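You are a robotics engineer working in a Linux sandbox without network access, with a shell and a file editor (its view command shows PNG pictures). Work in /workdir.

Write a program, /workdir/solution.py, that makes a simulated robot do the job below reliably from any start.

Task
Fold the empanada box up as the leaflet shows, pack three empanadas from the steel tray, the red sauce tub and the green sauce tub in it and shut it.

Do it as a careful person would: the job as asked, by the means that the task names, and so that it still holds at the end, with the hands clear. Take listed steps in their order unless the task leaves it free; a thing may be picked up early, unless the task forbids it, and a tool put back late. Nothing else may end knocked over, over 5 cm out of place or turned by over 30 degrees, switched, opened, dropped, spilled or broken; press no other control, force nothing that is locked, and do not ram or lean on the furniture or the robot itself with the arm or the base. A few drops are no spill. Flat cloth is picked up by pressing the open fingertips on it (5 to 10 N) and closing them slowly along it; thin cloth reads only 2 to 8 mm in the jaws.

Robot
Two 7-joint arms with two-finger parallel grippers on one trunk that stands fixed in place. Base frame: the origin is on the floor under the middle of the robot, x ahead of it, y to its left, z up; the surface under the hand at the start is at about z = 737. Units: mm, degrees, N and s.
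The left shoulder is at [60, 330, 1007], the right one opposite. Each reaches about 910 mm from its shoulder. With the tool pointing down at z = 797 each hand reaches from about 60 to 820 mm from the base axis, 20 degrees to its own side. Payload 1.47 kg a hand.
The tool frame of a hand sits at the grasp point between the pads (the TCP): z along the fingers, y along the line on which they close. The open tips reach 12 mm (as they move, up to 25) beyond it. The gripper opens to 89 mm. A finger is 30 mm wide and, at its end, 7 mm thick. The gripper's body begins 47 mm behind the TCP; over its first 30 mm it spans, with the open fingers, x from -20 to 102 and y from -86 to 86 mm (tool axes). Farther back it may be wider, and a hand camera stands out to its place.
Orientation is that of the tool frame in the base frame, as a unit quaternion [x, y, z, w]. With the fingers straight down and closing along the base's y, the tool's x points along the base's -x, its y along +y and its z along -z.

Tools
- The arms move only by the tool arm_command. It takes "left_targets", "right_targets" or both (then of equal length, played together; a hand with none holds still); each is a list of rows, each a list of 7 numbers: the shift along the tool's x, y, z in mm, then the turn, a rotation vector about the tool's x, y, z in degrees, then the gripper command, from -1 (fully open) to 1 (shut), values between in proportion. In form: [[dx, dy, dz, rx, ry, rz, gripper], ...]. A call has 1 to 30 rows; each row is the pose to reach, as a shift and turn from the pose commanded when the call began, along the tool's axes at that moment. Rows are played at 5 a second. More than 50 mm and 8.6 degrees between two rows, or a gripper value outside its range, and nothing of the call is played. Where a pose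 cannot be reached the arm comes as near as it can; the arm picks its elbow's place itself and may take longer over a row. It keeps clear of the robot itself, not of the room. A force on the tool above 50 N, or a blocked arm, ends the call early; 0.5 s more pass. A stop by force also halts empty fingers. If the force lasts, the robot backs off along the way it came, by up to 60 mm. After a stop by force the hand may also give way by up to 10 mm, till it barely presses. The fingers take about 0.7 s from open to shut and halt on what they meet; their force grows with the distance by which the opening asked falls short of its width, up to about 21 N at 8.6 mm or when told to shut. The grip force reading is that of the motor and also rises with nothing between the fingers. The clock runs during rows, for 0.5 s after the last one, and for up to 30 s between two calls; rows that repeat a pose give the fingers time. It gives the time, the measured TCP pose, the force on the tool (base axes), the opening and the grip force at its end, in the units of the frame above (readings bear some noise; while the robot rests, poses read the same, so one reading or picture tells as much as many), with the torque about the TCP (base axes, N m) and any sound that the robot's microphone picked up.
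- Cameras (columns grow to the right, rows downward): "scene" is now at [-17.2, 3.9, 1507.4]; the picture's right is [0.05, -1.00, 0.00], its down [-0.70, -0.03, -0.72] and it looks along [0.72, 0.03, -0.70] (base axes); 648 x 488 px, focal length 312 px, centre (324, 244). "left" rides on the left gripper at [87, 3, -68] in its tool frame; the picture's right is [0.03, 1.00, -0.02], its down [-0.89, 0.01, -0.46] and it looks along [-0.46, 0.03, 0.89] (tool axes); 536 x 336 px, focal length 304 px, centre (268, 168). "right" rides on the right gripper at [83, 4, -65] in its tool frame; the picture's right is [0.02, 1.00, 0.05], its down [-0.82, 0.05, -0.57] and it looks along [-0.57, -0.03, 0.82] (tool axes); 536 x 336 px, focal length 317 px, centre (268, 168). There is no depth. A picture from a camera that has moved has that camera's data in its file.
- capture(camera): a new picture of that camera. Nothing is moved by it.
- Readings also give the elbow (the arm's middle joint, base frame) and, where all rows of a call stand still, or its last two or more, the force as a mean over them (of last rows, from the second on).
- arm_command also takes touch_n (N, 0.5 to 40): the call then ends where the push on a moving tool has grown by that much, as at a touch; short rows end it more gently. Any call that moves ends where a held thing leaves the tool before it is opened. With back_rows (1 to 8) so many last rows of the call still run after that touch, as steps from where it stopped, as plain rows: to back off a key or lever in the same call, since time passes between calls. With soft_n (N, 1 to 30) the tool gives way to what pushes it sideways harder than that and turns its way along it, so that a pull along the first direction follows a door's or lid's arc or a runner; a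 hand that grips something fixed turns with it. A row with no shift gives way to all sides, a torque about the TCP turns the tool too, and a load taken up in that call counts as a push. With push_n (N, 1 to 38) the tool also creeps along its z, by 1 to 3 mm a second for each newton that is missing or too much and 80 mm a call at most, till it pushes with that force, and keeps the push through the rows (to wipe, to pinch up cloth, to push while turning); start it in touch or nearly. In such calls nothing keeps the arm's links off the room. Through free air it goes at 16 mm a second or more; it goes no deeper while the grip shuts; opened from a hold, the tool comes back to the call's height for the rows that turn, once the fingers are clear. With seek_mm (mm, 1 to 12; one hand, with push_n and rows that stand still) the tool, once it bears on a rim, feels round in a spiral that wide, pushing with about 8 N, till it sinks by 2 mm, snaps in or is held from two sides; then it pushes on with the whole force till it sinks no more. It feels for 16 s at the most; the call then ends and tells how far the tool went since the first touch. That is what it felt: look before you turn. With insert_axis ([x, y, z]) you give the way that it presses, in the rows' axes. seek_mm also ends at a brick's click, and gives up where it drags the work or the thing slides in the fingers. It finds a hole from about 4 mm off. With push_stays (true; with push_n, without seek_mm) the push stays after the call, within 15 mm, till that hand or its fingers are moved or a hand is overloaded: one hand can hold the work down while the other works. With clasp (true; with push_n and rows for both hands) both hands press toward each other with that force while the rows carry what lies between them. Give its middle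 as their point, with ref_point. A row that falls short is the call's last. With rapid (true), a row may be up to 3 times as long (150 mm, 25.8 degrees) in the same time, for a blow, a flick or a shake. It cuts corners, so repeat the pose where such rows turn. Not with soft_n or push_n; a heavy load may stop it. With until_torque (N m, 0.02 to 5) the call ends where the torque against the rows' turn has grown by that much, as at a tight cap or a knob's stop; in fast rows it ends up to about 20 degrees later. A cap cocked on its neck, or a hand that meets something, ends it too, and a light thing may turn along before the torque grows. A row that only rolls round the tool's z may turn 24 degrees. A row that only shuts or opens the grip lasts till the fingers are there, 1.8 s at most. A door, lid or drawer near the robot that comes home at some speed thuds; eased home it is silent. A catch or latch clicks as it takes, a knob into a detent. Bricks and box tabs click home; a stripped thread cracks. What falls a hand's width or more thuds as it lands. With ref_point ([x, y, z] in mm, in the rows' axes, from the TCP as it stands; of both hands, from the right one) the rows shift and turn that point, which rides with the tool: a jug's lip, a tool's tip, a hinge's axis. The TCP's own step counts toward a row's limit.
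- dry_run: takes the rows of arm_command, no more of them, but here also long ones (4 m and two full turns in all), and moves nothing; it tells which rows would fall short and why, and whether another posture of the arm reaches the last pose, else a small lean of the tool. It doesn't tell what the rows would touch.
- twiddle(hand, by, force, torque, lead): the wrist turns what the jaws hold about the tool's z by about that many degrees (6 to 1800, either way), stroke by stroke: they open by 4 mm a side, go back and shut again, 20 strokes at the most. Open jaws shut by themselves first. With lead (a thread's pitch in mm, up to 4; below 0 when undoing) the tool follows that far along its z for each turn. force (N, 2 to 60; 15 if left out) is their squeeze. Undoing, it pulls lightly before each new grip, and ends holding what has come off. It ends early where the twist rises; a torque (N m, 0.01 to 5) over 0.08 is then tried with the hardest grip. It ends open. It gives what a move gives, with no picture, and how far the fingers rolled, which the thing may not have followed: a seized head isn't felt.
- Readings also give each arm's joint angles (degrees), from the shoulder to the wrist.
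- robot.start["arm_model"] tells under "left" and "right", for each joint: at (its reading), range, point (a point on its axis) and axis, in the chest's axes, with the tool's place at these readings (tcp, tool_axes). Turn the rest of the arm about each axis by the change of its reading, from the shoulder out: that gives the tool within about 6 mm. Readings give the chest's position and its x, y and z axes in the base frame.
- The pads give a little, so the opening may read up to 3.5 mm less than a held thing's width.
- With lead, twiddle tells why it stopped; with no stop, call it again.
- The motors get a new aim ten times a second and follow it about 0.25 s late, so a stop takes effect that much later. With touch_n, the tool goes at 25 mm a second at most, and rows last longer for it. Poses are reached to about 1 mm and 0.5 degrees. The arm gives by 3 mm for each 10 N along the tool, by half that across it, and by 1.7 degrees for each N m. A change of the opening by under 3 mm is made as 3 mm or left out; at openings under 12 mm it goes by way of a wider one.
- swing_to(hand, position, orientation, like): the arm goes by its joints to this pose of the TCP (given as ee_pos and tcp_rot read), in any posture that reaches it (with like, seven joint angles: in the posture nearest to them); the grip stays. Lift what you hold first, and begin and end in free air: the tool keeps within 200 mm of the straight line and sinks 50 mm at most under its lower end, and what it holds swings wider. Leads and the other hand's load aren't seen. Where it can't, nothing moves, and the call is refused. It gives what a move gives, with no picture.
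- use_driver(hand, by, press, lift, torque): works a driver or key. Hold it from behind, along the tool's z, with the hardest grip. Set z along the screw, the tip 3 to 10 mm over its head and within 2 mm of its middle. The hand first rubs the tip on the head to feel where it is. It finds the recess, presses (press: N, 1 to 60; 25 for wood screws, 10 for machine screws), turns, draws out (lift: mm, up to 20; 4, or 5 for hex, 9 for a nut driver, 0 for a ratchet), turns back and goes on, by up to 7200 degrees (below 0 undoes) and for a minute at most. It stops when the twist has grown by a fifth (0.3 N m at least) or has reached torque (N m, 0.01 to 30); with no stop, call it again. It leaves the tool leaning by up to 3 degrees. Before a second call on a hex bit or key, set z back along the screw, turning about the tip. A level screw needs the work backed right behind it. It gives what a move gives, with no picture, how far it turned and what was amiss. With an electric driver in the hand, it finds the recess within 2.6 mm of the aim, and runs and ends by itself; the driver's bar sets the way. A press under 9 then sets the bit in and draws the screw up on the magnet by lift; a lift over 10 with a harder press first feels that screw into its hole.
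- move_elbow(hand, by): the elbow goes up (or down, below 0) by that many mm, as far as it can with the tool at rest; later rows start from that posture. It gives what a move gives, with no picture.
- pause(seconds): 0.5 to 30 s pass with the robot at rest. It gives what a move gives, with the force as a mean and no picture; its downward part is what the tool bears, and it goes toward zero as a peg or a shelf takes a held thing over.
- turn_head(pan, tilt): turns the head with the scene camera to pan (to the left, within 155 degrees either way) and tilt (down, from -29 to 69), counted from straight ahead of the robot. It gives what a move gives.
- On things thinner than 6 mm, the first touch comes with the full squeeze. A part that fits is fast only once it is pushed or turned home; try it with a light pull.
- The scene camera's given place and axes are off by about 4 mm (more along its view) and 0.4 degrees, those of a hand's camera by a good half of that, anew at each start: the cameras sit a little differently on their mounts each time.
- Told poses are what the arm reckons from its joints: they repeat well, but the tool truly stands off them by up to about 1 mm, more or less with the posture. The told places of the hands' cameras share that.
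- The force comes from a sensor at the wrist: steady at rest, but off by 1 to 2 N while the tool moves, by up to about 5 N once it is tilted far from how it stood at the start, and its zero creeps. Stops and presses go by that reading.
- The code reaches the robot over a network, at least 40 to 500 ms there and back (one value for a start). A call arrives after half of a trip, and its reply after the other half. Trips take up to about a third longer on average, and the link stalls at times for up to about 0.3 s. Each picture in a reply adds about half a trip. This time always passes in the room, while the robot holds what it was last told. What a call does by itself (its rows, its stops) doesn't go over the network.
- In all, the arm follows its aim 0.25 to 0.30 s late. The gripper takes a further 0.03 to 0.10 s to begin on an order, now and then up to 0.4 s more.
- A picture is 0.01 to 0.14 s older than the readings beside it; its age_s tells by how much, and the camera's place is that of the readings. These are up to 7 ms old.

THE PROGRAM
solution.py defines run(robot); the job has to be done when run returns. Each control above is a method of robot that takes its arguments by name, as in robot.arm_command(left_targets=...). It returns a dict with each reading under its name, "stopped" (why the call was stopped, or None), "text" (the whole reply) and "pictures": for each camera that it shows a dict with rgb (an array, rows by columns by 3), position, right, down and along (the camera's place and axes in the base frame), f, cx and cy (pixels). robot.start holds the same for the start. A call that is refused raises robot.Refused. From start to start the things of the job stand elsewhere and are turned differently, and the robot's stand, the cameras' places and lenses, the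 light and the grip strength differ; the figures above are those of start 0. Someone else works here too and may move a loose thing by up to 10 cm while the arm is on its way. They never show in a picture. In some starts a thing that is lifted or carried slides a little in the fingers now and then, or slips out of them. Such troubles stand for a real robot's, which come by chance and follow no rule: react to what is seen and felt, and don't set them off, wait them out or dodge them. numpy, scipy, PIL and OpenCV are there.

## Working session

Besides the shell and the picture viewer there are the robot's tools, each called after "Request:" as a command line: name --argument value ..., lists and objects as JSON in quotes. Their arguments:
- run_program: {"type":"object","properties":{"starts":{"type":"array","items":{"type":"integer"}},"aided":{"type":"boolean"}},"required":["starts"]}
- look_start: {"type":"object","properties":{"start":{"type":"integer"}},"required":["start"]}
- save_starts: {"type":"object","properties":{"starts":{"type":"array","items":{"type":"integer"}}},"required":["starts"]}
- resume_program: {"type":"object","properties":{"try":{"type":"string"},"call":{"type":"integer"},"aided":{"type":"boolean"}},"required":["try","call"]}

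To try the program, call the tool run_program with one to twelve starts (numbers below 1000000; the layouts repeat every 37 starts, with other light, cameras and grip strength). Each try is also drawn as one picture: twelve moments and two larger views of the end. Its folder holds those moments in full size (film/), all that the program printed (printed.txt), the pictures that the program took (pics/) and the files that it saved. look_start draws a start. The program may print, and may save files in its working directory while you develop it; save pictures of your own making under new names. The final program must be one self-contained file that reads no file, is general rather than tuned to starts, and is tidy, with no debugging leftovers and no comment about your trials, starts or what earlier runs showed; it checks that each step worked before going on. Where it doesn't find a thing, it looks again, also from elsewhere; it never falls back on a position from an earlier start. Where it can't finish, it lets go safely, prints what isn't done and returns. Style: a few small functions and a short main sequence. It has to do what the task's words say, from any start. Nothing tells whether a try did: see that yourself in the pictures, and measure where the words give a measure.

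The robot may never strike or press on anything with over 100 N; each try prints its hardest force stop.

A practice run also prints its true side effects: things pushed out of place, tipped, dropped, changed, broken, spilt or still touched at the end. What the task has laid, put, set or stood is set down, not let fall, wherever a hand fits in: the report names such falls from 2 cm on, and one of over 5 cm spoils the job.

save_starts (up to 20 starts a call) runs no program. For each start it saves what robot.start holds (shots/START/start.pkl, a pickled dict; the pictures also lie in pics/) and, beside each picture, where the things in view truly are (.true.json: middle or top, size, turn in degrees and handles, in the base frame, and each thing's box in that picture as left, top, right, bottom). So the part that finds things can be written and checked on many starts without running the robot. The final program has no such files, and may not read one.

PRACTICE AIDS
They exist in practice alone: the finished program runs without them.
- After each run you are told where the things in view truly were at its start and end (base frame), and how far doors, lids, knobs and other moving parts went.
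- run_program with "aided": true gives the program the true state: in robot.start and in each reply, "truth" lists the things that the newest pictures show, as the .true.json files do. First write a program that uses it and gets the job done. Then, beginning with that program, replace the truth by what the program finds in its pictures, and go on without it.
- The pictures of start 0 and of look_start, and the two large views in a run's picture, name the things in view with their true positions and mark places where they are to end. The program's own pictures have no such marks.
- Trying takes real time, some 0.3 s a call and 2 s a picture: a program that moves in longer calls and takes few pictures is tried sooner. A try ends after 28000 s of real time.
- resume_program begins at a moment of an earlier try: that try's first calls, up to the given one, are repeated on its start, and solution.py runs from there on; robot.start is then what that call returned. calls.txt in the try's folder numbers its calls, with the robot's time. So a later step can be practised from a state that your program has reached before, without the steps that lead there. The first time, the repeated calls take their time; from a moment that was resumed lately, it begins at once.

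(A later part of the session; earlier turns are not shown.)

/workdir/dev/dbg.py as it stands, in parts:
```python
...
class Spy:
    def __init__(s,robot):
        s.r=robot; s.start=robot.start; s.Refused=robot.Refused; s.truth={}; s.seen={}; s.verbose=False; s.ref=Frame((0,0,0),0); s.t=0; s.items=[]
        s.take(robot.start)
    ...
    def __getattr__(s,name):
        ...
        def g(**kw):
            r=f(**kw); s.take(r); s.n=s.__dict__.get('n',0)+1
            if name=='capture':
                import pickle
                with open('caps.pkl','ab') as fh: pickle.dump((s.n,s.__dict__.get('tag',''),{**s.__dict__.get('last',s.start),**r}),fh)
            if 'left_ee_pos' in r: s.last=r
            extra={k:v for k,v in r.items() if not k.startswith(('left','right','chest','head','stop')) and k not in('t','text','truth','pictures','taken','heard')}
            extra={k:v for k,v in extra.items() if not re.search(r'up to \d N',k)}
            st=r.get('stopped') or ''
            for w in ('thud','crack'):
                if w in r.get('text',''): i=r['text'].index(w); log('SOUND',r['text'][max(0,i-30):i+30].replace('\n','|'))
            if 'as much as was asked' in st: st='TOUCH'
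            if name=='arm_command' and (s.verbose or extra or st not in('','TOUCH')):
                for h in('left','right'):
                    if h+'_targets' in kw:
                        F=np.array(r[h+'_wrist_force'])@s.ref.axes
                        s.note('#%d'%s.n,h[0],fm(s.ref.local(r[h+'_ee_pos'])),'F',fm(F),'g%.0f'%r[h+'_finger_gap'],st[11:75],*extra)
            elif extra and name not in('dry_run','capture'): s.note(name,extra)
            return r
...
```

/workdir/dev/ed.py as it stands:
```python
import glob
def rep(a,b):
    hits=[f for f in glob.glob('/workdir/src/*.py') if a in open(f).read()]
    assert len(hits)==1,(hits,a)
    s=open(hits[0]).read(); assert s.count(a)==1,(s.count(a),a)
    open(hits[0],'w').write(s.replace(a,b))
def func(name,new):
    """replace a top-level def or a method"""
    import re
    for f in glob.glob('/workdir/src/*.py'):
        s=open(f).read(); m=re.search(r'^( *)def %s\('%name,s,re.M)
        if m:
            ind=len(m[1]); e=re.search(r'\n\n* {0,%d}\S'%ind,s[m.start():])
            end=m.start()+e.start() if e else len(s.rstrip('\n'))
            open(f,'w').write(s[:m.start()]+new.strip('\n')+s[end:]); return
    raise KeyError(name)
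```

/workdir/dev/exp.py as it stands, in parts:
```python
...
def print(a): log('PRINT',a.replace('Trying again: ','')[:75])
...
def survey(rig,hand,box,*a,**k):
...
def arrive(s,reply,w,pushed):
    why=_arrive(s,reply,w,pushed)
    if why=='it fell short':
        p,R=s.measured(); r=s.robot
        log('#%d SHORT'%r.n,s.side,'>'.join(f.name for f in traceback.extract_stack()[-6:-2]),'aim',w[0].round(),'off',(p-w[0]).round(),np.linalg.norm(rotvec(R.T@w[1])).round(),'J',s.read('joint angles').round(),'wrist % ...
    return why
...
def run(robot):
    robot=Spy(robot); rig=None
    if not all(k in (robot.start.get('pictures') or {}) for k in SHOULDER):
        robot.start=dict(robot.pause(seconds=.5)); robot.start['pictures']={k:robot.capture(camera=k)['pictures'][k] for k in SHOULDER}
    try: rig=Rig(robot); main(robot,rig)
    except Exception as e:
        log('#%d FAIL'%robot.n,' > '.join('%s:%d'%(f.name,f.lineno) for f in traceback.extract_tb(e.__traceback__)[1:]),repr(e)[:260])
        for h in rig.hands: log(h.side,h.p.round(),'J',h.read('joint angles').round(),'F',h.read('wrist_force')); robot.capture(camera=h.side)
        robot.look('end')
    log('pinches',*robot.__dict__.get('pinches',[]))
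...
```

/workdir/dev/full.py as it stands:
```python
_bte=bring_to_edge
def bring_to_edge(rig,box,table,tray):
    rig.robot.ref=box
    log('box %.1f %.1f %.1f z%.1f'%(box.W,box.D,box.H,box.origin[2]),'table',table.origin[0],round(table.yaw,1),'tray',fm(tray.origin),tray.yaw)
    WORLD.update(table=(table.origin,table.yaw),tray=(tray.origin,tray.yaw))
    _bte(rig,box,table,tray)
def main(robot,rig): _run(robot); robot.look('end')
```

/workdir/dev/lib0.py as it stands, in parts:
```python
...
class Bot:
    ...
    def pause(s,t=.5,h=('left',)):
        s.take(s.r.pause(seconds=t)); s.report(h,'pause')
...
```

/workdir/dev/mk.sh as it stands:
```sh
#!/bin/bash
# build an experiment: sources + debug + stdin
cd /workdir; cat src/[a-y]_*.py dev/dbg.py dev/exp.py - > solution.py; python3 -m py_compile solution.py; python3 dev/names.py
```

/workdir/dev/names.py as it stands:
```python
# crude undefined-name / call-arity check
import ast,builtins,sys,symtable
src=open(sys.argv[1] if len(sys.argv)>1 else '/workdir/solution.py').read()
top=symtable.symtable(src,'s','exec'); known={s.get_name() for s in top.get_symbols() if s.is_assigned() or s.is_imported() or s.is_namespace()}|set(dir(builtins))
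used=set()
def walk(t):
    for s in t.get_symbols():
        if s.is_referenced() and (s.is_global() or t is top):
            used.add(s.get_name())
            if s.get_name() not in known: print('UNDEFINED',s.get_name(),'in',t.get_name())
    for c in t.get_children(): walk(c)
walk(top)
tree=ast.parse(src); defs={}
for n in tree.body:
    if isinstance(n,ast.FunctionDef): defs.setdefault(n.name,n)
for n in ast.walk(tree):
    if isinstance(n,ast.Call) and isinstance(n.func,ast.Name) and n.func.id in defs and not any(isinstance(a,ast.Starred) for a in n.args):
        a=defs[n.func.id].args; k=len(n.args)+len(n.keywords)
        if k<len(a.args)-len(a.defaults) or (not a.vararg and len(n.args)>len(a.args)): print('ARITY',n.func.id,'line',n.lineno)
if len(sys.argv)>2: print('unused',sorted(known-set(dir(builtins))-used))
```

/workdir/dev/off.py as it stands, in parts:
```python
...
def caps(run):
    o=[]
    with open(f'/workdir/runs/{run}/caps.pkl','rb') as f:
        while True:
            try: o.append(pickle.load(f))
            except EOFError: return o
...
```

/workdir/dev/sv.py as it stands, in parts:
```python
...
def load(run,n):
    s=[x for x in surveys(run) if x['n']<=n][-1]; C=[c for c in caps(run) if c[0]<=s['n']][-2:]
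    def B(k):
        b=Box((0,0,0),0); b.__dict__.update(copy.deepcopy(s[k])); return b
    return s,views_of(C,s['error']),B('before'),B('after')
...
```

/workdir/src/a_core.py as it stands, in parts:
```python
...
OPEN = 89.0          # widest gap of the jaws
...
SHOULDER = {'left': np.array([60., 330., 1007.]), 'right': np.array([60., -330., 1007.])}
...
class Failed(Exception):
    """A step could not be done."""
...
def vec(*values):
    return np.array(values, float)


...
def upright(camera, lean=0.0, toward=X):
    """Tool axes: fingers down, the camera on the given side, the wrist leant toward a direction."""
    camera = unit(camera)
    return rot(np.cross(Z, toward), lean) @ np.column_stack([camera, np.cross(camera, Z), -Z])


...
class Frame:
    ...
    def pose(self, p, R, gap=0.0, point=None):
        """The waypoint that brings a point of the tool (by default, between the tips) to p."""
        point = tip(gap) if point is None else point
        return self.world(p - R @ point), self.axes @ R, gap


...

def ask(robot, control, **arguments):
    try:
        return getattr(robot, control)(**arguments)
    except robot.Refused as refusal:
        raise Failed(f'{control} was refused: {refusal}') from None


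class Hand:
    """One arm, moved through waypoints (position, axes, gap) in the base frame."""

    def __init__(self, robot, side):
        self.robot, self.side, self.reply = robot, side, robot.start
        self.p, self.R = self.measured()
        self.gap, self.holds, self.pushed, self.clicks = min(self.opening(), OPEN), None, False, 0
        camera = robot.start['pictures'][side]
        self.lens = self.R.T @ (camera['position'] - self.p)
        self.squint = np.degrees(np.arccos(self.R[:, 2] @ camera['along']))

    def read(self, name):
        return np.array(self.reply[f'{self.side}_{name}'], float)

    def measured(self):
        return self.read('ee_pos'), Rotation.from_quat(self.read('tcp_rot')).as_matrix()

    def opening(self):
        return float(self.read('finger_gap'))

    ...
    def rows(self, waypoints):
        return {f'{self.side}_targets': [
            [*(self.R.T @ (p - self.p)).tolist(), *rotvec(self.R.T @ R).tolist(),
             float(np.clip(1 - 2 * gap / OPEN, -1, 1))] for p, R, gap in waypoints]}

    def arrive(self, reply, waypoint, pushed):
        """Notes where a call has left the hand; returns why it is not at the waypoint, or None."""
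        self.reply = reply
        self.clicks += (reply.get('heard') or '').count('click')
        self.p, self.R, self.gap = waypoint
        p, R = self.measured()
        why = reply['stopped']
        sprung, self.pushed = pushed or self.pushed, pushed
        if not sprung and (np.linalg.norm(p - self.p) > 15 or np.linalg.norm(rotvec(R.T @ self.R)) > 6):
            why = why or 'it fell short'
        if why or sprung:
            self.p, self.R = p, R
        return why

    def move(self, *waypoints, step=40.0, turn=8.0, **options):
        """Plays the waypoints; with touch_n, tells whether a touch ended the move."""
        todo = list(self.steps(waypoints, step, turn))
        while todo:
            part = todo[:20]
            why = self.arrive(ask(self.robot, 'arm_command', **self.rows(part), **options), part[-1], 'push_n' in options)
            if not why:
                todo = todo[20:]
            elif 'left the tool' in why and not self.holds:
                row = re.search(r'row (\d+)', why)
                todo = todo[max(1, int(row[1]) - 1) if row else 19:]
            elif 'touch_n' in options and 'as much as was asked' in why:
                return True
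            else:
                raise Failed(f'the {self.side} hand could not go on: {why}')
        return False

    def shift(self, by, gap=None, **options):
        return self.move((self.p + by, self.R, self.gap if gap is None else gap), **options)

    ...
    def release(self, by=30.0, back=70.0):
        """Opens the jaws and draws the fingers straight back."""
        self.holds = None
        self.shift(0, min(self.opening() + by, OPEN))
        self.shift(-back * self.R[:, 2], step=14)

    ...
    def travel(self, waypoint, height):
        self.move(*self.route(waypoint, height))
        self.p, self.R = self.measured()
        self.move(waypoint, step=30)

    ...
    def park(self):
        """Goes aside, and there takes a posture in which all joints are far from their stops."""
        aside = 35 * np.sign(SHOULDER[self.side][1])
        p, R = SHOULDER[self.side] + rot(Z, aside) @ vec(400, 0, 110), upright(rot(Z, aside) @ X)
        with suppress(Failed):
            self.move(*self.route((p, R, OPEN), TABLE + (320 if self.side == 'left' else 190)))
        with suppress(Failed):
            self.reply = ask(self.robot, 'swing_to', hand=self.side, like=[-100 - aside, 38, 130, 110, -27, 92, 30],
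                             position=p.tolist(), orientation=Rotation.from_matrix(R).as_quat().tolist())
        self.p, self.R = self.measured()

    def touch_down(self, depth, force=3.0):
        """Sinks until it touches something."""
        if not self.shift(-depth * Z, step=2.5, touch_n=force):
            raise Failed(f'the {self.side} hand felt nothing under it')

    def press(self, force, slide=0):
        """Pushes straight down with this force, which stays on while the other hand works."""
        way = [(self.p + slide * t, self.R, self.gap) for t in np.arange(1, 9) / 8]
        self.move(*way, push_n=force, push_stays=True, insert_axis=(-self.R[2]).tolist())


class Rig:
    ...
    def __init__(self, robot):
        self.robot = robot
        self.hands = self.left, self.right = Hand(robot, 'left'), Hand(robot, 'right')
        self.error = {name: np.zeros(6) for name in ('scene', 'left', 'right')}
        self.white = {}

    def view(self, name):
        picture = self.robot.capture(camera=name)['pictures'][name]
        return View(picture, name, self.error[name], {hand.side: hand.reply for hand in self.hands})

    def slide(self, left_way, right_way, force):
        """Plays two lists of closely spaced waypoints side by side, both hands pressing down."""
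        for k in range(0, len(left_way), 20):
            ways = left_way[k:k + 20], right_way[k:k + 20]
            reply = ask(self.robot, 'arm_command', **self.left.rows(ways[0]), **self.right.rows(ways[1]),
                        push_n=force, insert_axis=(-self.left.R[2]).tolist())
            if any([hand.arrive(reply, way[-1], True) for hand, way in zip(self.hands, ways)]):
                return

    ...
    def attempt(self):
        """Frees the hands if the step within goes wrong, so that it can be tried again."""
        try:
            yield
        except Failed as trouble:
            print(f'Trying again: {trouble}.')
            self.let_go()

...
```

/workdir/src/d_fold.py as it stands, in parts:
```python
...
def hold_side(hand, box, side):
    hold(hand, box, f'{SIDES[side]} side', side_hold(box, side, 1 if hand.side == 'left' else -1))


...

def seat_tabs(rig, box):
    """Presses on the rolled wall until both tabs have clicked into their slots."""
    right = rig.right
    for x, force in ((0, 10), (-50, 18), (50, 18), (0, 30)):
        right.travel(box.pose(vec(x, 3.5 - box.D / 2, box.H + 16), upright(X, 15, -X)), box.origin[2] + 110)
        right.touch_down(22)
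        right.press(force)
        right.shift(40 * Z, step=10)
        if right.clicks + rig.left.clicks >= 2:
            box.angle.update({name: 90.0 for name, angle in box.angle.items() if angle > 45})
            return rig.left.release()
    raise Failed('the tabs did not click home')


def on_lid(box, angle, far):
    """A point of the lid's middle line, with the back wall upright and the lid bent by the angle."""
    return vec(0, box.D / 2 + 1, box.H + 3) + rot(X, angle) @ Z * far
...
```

```bash
cd /workdir && ls runs/075_start47 | head -20; sed -n 150,175p runs/075_start47/calls.txt | cut -c1-150; grep -c . runs/075_start47/calls.txt; grep -n "capture" runs/075_start47/calls.txt | awk -F: '$1>370 && $1<470' | cut -c1-80
```

```text
calls.txt
caps.pkl
film
film.png
log.txt
pics
printed.txt
solution.py
surveys.pkl
150 306.5 s arm_command
151 309.4 s arm_command
152 314.1 s arm_command
153 317.1 s arm_command
154 319.7 s arm_command
155 322.7 s arm_command
156 330.3 s pause
157 331.1 s arm_command
158 333.0 s arm_command
159 334.7 s arm_command
160 337.3 s arm_command
161 338.2 s arm_command
162 338.3 s capture
163 338.4 s capture
164 342.0 s arm_command
165 342.9 s arm_command
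166 344.7 s arm_command
167 347.0 s arm_command
168 348.4 s arm_command
169 349.7 s arm_command
170 351.3 s arm_command
171 352.7 s arm_command
172 353.8 s arm_command
173 355.0 s arm_command
174 359.2 s arm_command
175 363.4 s arm_command
538
371:371 756.3 s capture
374:374 758.6 s capture
377:377 762.3 s capture
380:380 765.2 s capture
406:406 809.1 s capture
407:407 809.4 s capture
410:410 811.8 s capture
413:413 815.5 s capture
416:416 818.4 s capture
444:444 858.0 s capture
445:445 858.1 s capture
448:448 860.5 s capture
451:451 864.0 s capture
454:454 866.8 s capture
469:469 893.2 s capture
```

```bash
cd /workdir && awk 'length>120{print FILENAME": "FNR": "length}' src/*.py; cat dev/show.py; grep -n "robot\." src/*.py
```

```text
src/a_core.py: 187: 122
# show.py RUN n1 n2 ... : pictures of the captures at or before these calls
exec(open('/workdir/dev/off.py').read())
C=caps(sys.argv[1]); ims=[]
for a in sys.argv[2:]:
    n,_,r=[c for c in C if c[0]<=int(a)][-1]; k,p=list(r['pictures'].items())[0]; im=p['rgb'].copy()
    if k=='scene': im=cv2.resize(im[90:350,130:545],(536,336))
    cv2.putText(im,'%d %s'%(n,k),(4,16),0,.55,(255,0,255),2); ims.append(im)
montage(ims,min(3,len(ims)) if len(ims)!=4 else 2)
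src/a_core.py:129:    except robot.Refused as refusal:
src/a_core.py:137:        self.robot, self.side, self.reply = robot, side, robot.start
src/a_core.py:140:        camera = robot.start['pictures'][side]
src/a_core.py:204:        self.reply = self.robot.pause(seconds=7)
src/a_core.py:281:        picture = self.robot.capture(camera=name)['pictures'][name]
src/c_find.py:174:        rig.robot.turn_head(pan=pan, tilt=tilt)
src/c_find.py:213:            pan_before, tilt = rig.robot.pause(seconds=0.5)['head pan, tilt']
src/c_find.py:214:            rig.robot.turn_head(pan=pan, tilt=tilt)
src/c_find.py:216:            rig.robot.turn_head(pan=pan_before, tilt=tilt)
```

```bash
cd /workdir && python3 dev/show.py 075_start47 413 416 448 451 454 469
```

```text
(no output)
```

View /workdir/pics/a.png

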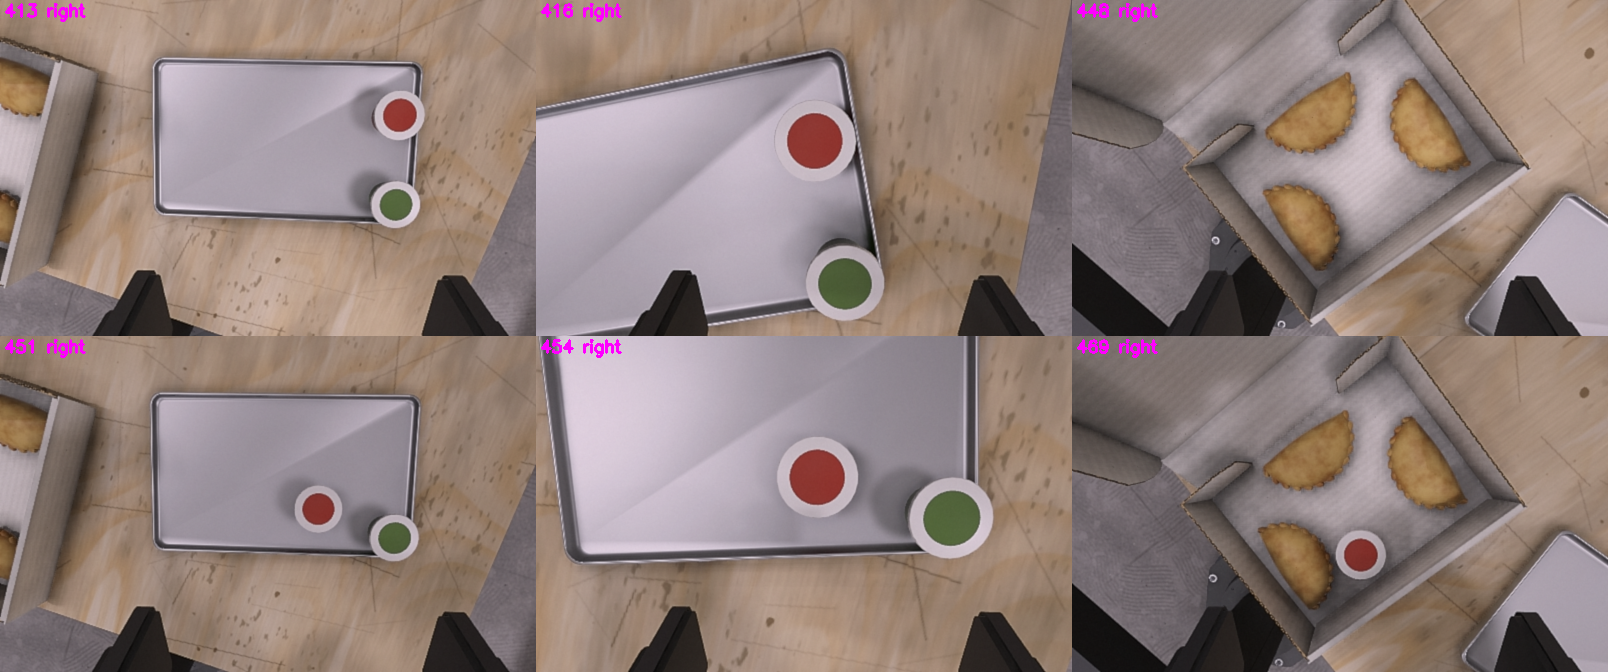

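```bash
cd /workdir && cat > /tmp/e.py <<'EOF'
exec(open('dev/ed.py').read())
rep('''def ask(robot, control, **arguments):
    try:
        return getattr(robot, control)(**arguments)
    except robot.Refused as refusal:
        raise Failed(f'{control} was refused: {refusal}') from None


''','')
rep('''    def __init__(self, robot, side):
        self.robot, self.side, self.reply = robot, side, robot.start
        self.p, self.R = self.measured()
        self.gap, self.holds, self.pushed, self.clicks = min(self.opening(), OPEN), None, False, 0
        camera = robot.start['pictures'][side]
''','''    def __init__(self, side, ask, start):
        self.side, self.ask, self.reply = side, ask, start
        self.p, self.R = self.measured()
        self.gap, self.holds, self.pushed = min(self.opening(), OPEN), None, False
        camera = start['pictures'][side]
''')
rep('''        self.clicks += (reply.get('heard') or '').count('click')
''','')
rep('''            why = self.arrive(ask(self.robot, 'arm_command', **self.rows(part), **options), part[-1], 'push_n' in options)
''','''            why = self.arrive(self.ask('arm_command', **self.rows(part), **options), part[-1], 'push_n' in options)
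''')
rep("self.reply = self.robot.pause(seconds=7)","self.reply = self.ask('pause', seconds=7)")
rep('''            self.reply = ask(self.robot, 'swing_to', hand=self.side, like=[-100 - aside, 38, 130, 110, -27, 92, 30],
                             position=p.tolist(), orientation=Rotation.from_matrix(R).as_quat().tolist())
''','''            self.reply = self.ask('swing_to', hand=self.side, like=[-100 - aside, 38, 130, 110, -27, 92, 30],
                                  position=p.tolist(), orientation=Rotation.from_matrix(R).as_quat().tolist())
''')
rep('''        self.robot = robot
        self.hands = self.left, self.right = Hand(robot, 'left'), Hand(robot, 'right')
''','''        self.robot, self.clicks = robot, 0
        self.hands = self.left, self.right = [Hand(side, self.ask, robot.start) for side in SHOULDER]
''')
rep('''    def view(self, name):
        picture = self.robot.capture(camera=name)['pictures'][name]
''','''    def ask(self, control, **arguments):
        """Calls one of the robot's controls and counts the clicks that were heard."""
        try:
            reply = getattr(self.robot, control)(**arguments)
        except self.robot.Refused as refusal:
            raise Failed(f'{control} was refused: {refusal}') from None
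        self.clicks += (reply.get('heard') or '').count('click')
        return reply

    def view(self, name):
        picture = self.ask('capture', camera=name)['pictures'][name]
''')
rep('''            reply = ask(self.robot, 'arm_command', **self.left.rows(ways[0]), **self.right.rows(ways[1]),
                        push_n=force, insert_axis=(-self.left.R[2]).tolist())
''','''            reply = self.ask('arm_command', **self.left.rows(ways[0]), **self.right.rows(ways[1]),
                             push_n=force, insert_axis=(-self.left.R[2]).tolist())
''')
rep("        rig.robot.turn_head(pan=pan, tilt=tilt)\n        view = rig.view('scene')\n        box","        rig.ask('turn_head', pan=pan, tilt=tilt)\n        view = rig.view('scene')\n        box")
rep('''            pan_before, tilt = rig.robot.pause(seconds=0.5)['head pan, tilt']
            rig.robot.turn_head(pan=pan, tilt=tilt)
            view = rig.view('scene')
            rig.robot.turn_head(pan=pan_before, tilt=tilt)
''','''            pan_before, tilt = rig.left.reply['head pan, tilt']
            rig.ask('turn_head', pan=pan, tilt=tilt)
            view = rig.view('scene')
            rig.ask('turn_head', pan=pan_before, tilt=tilt)
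''')
func('seat_tabs','''def seat_tabs(rig, box):
    """Presses on the rolled wall until both tabs have clicked into their slots."""
    left, right = rig.hands
    for x, force in ((0, 10), (-50, 18), (50, 18), (0, 30), (-50, 30), (50, 30)):
        with rig.attempt():
            hold_side(left, box, 1)
            right.travel(box.pose(vec(x, 3.5 - box.D / 2, box.H + 16), upright(X, 15, -X)), box.origin[2] + 110)
            right.touch_down(22)
            right.press(force)
            right.shift(40 * Z, step=10)
        if rig.clicks >= 2:
            box.angle.update({name: 90.0 for name, angle in box.angle.items() if angle > 45})
            return left.release()
        survey(rig, right, box, -70)
    raise Failed('the tabs did not click home')
''')
s=open('dev/exp.py').read()
s=s.replace("robot=Spy(robot); rig=None","robot=Spy(robot); rig=None; Hand.robot=robot")
open('dev/exp.py','w').write(s)
s=open('dev/dbg.py').read()
s=s.replace("            if 'left_ee_pos' in r: s.last=r\n","            if 'left_ee_pos' in r: s.last=r\n            if r.get('heard'): s.__dict__.setdefault('pinches',[]).append('#%d:%dc'%(s.n,r['heard'].count('click')))\n")
open('dev/dbg.py','w').write(s)
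EOF
python3 /tmp/e.py && dev/mk.sh < dev/full.py && python3 - <<'EOF'
import pickle
f=open('/workdir/runs/075_start47/caps.pkl','rb')
for i in range(9): n,_,r=pickle.load(f)
print([k for k in r])
print(r['head pan, tilt'])
EOF
```

```text
['stopped', 'text', 't', 'left_ee_pos', 'left_tcp_rot', 'left_wrist_force', 'left_ft_torque', 'left_finger_gap', 'left_grip_force', 'left_joint angles', 'left_elbow', 'right_ee_pos', 'right_tcp_rot', 'right_wrist_force', 'right_ft_torque', 'right_finger_gap', 'right_grip_force', 'right_joint angles', 'right_elbow', "right joints allow a turn about the tool's z of", 'chest position', 'chest axes', 'head pan, tilt', 'truth', 'pictures', 'taken']
[13.9, 52.0]
```

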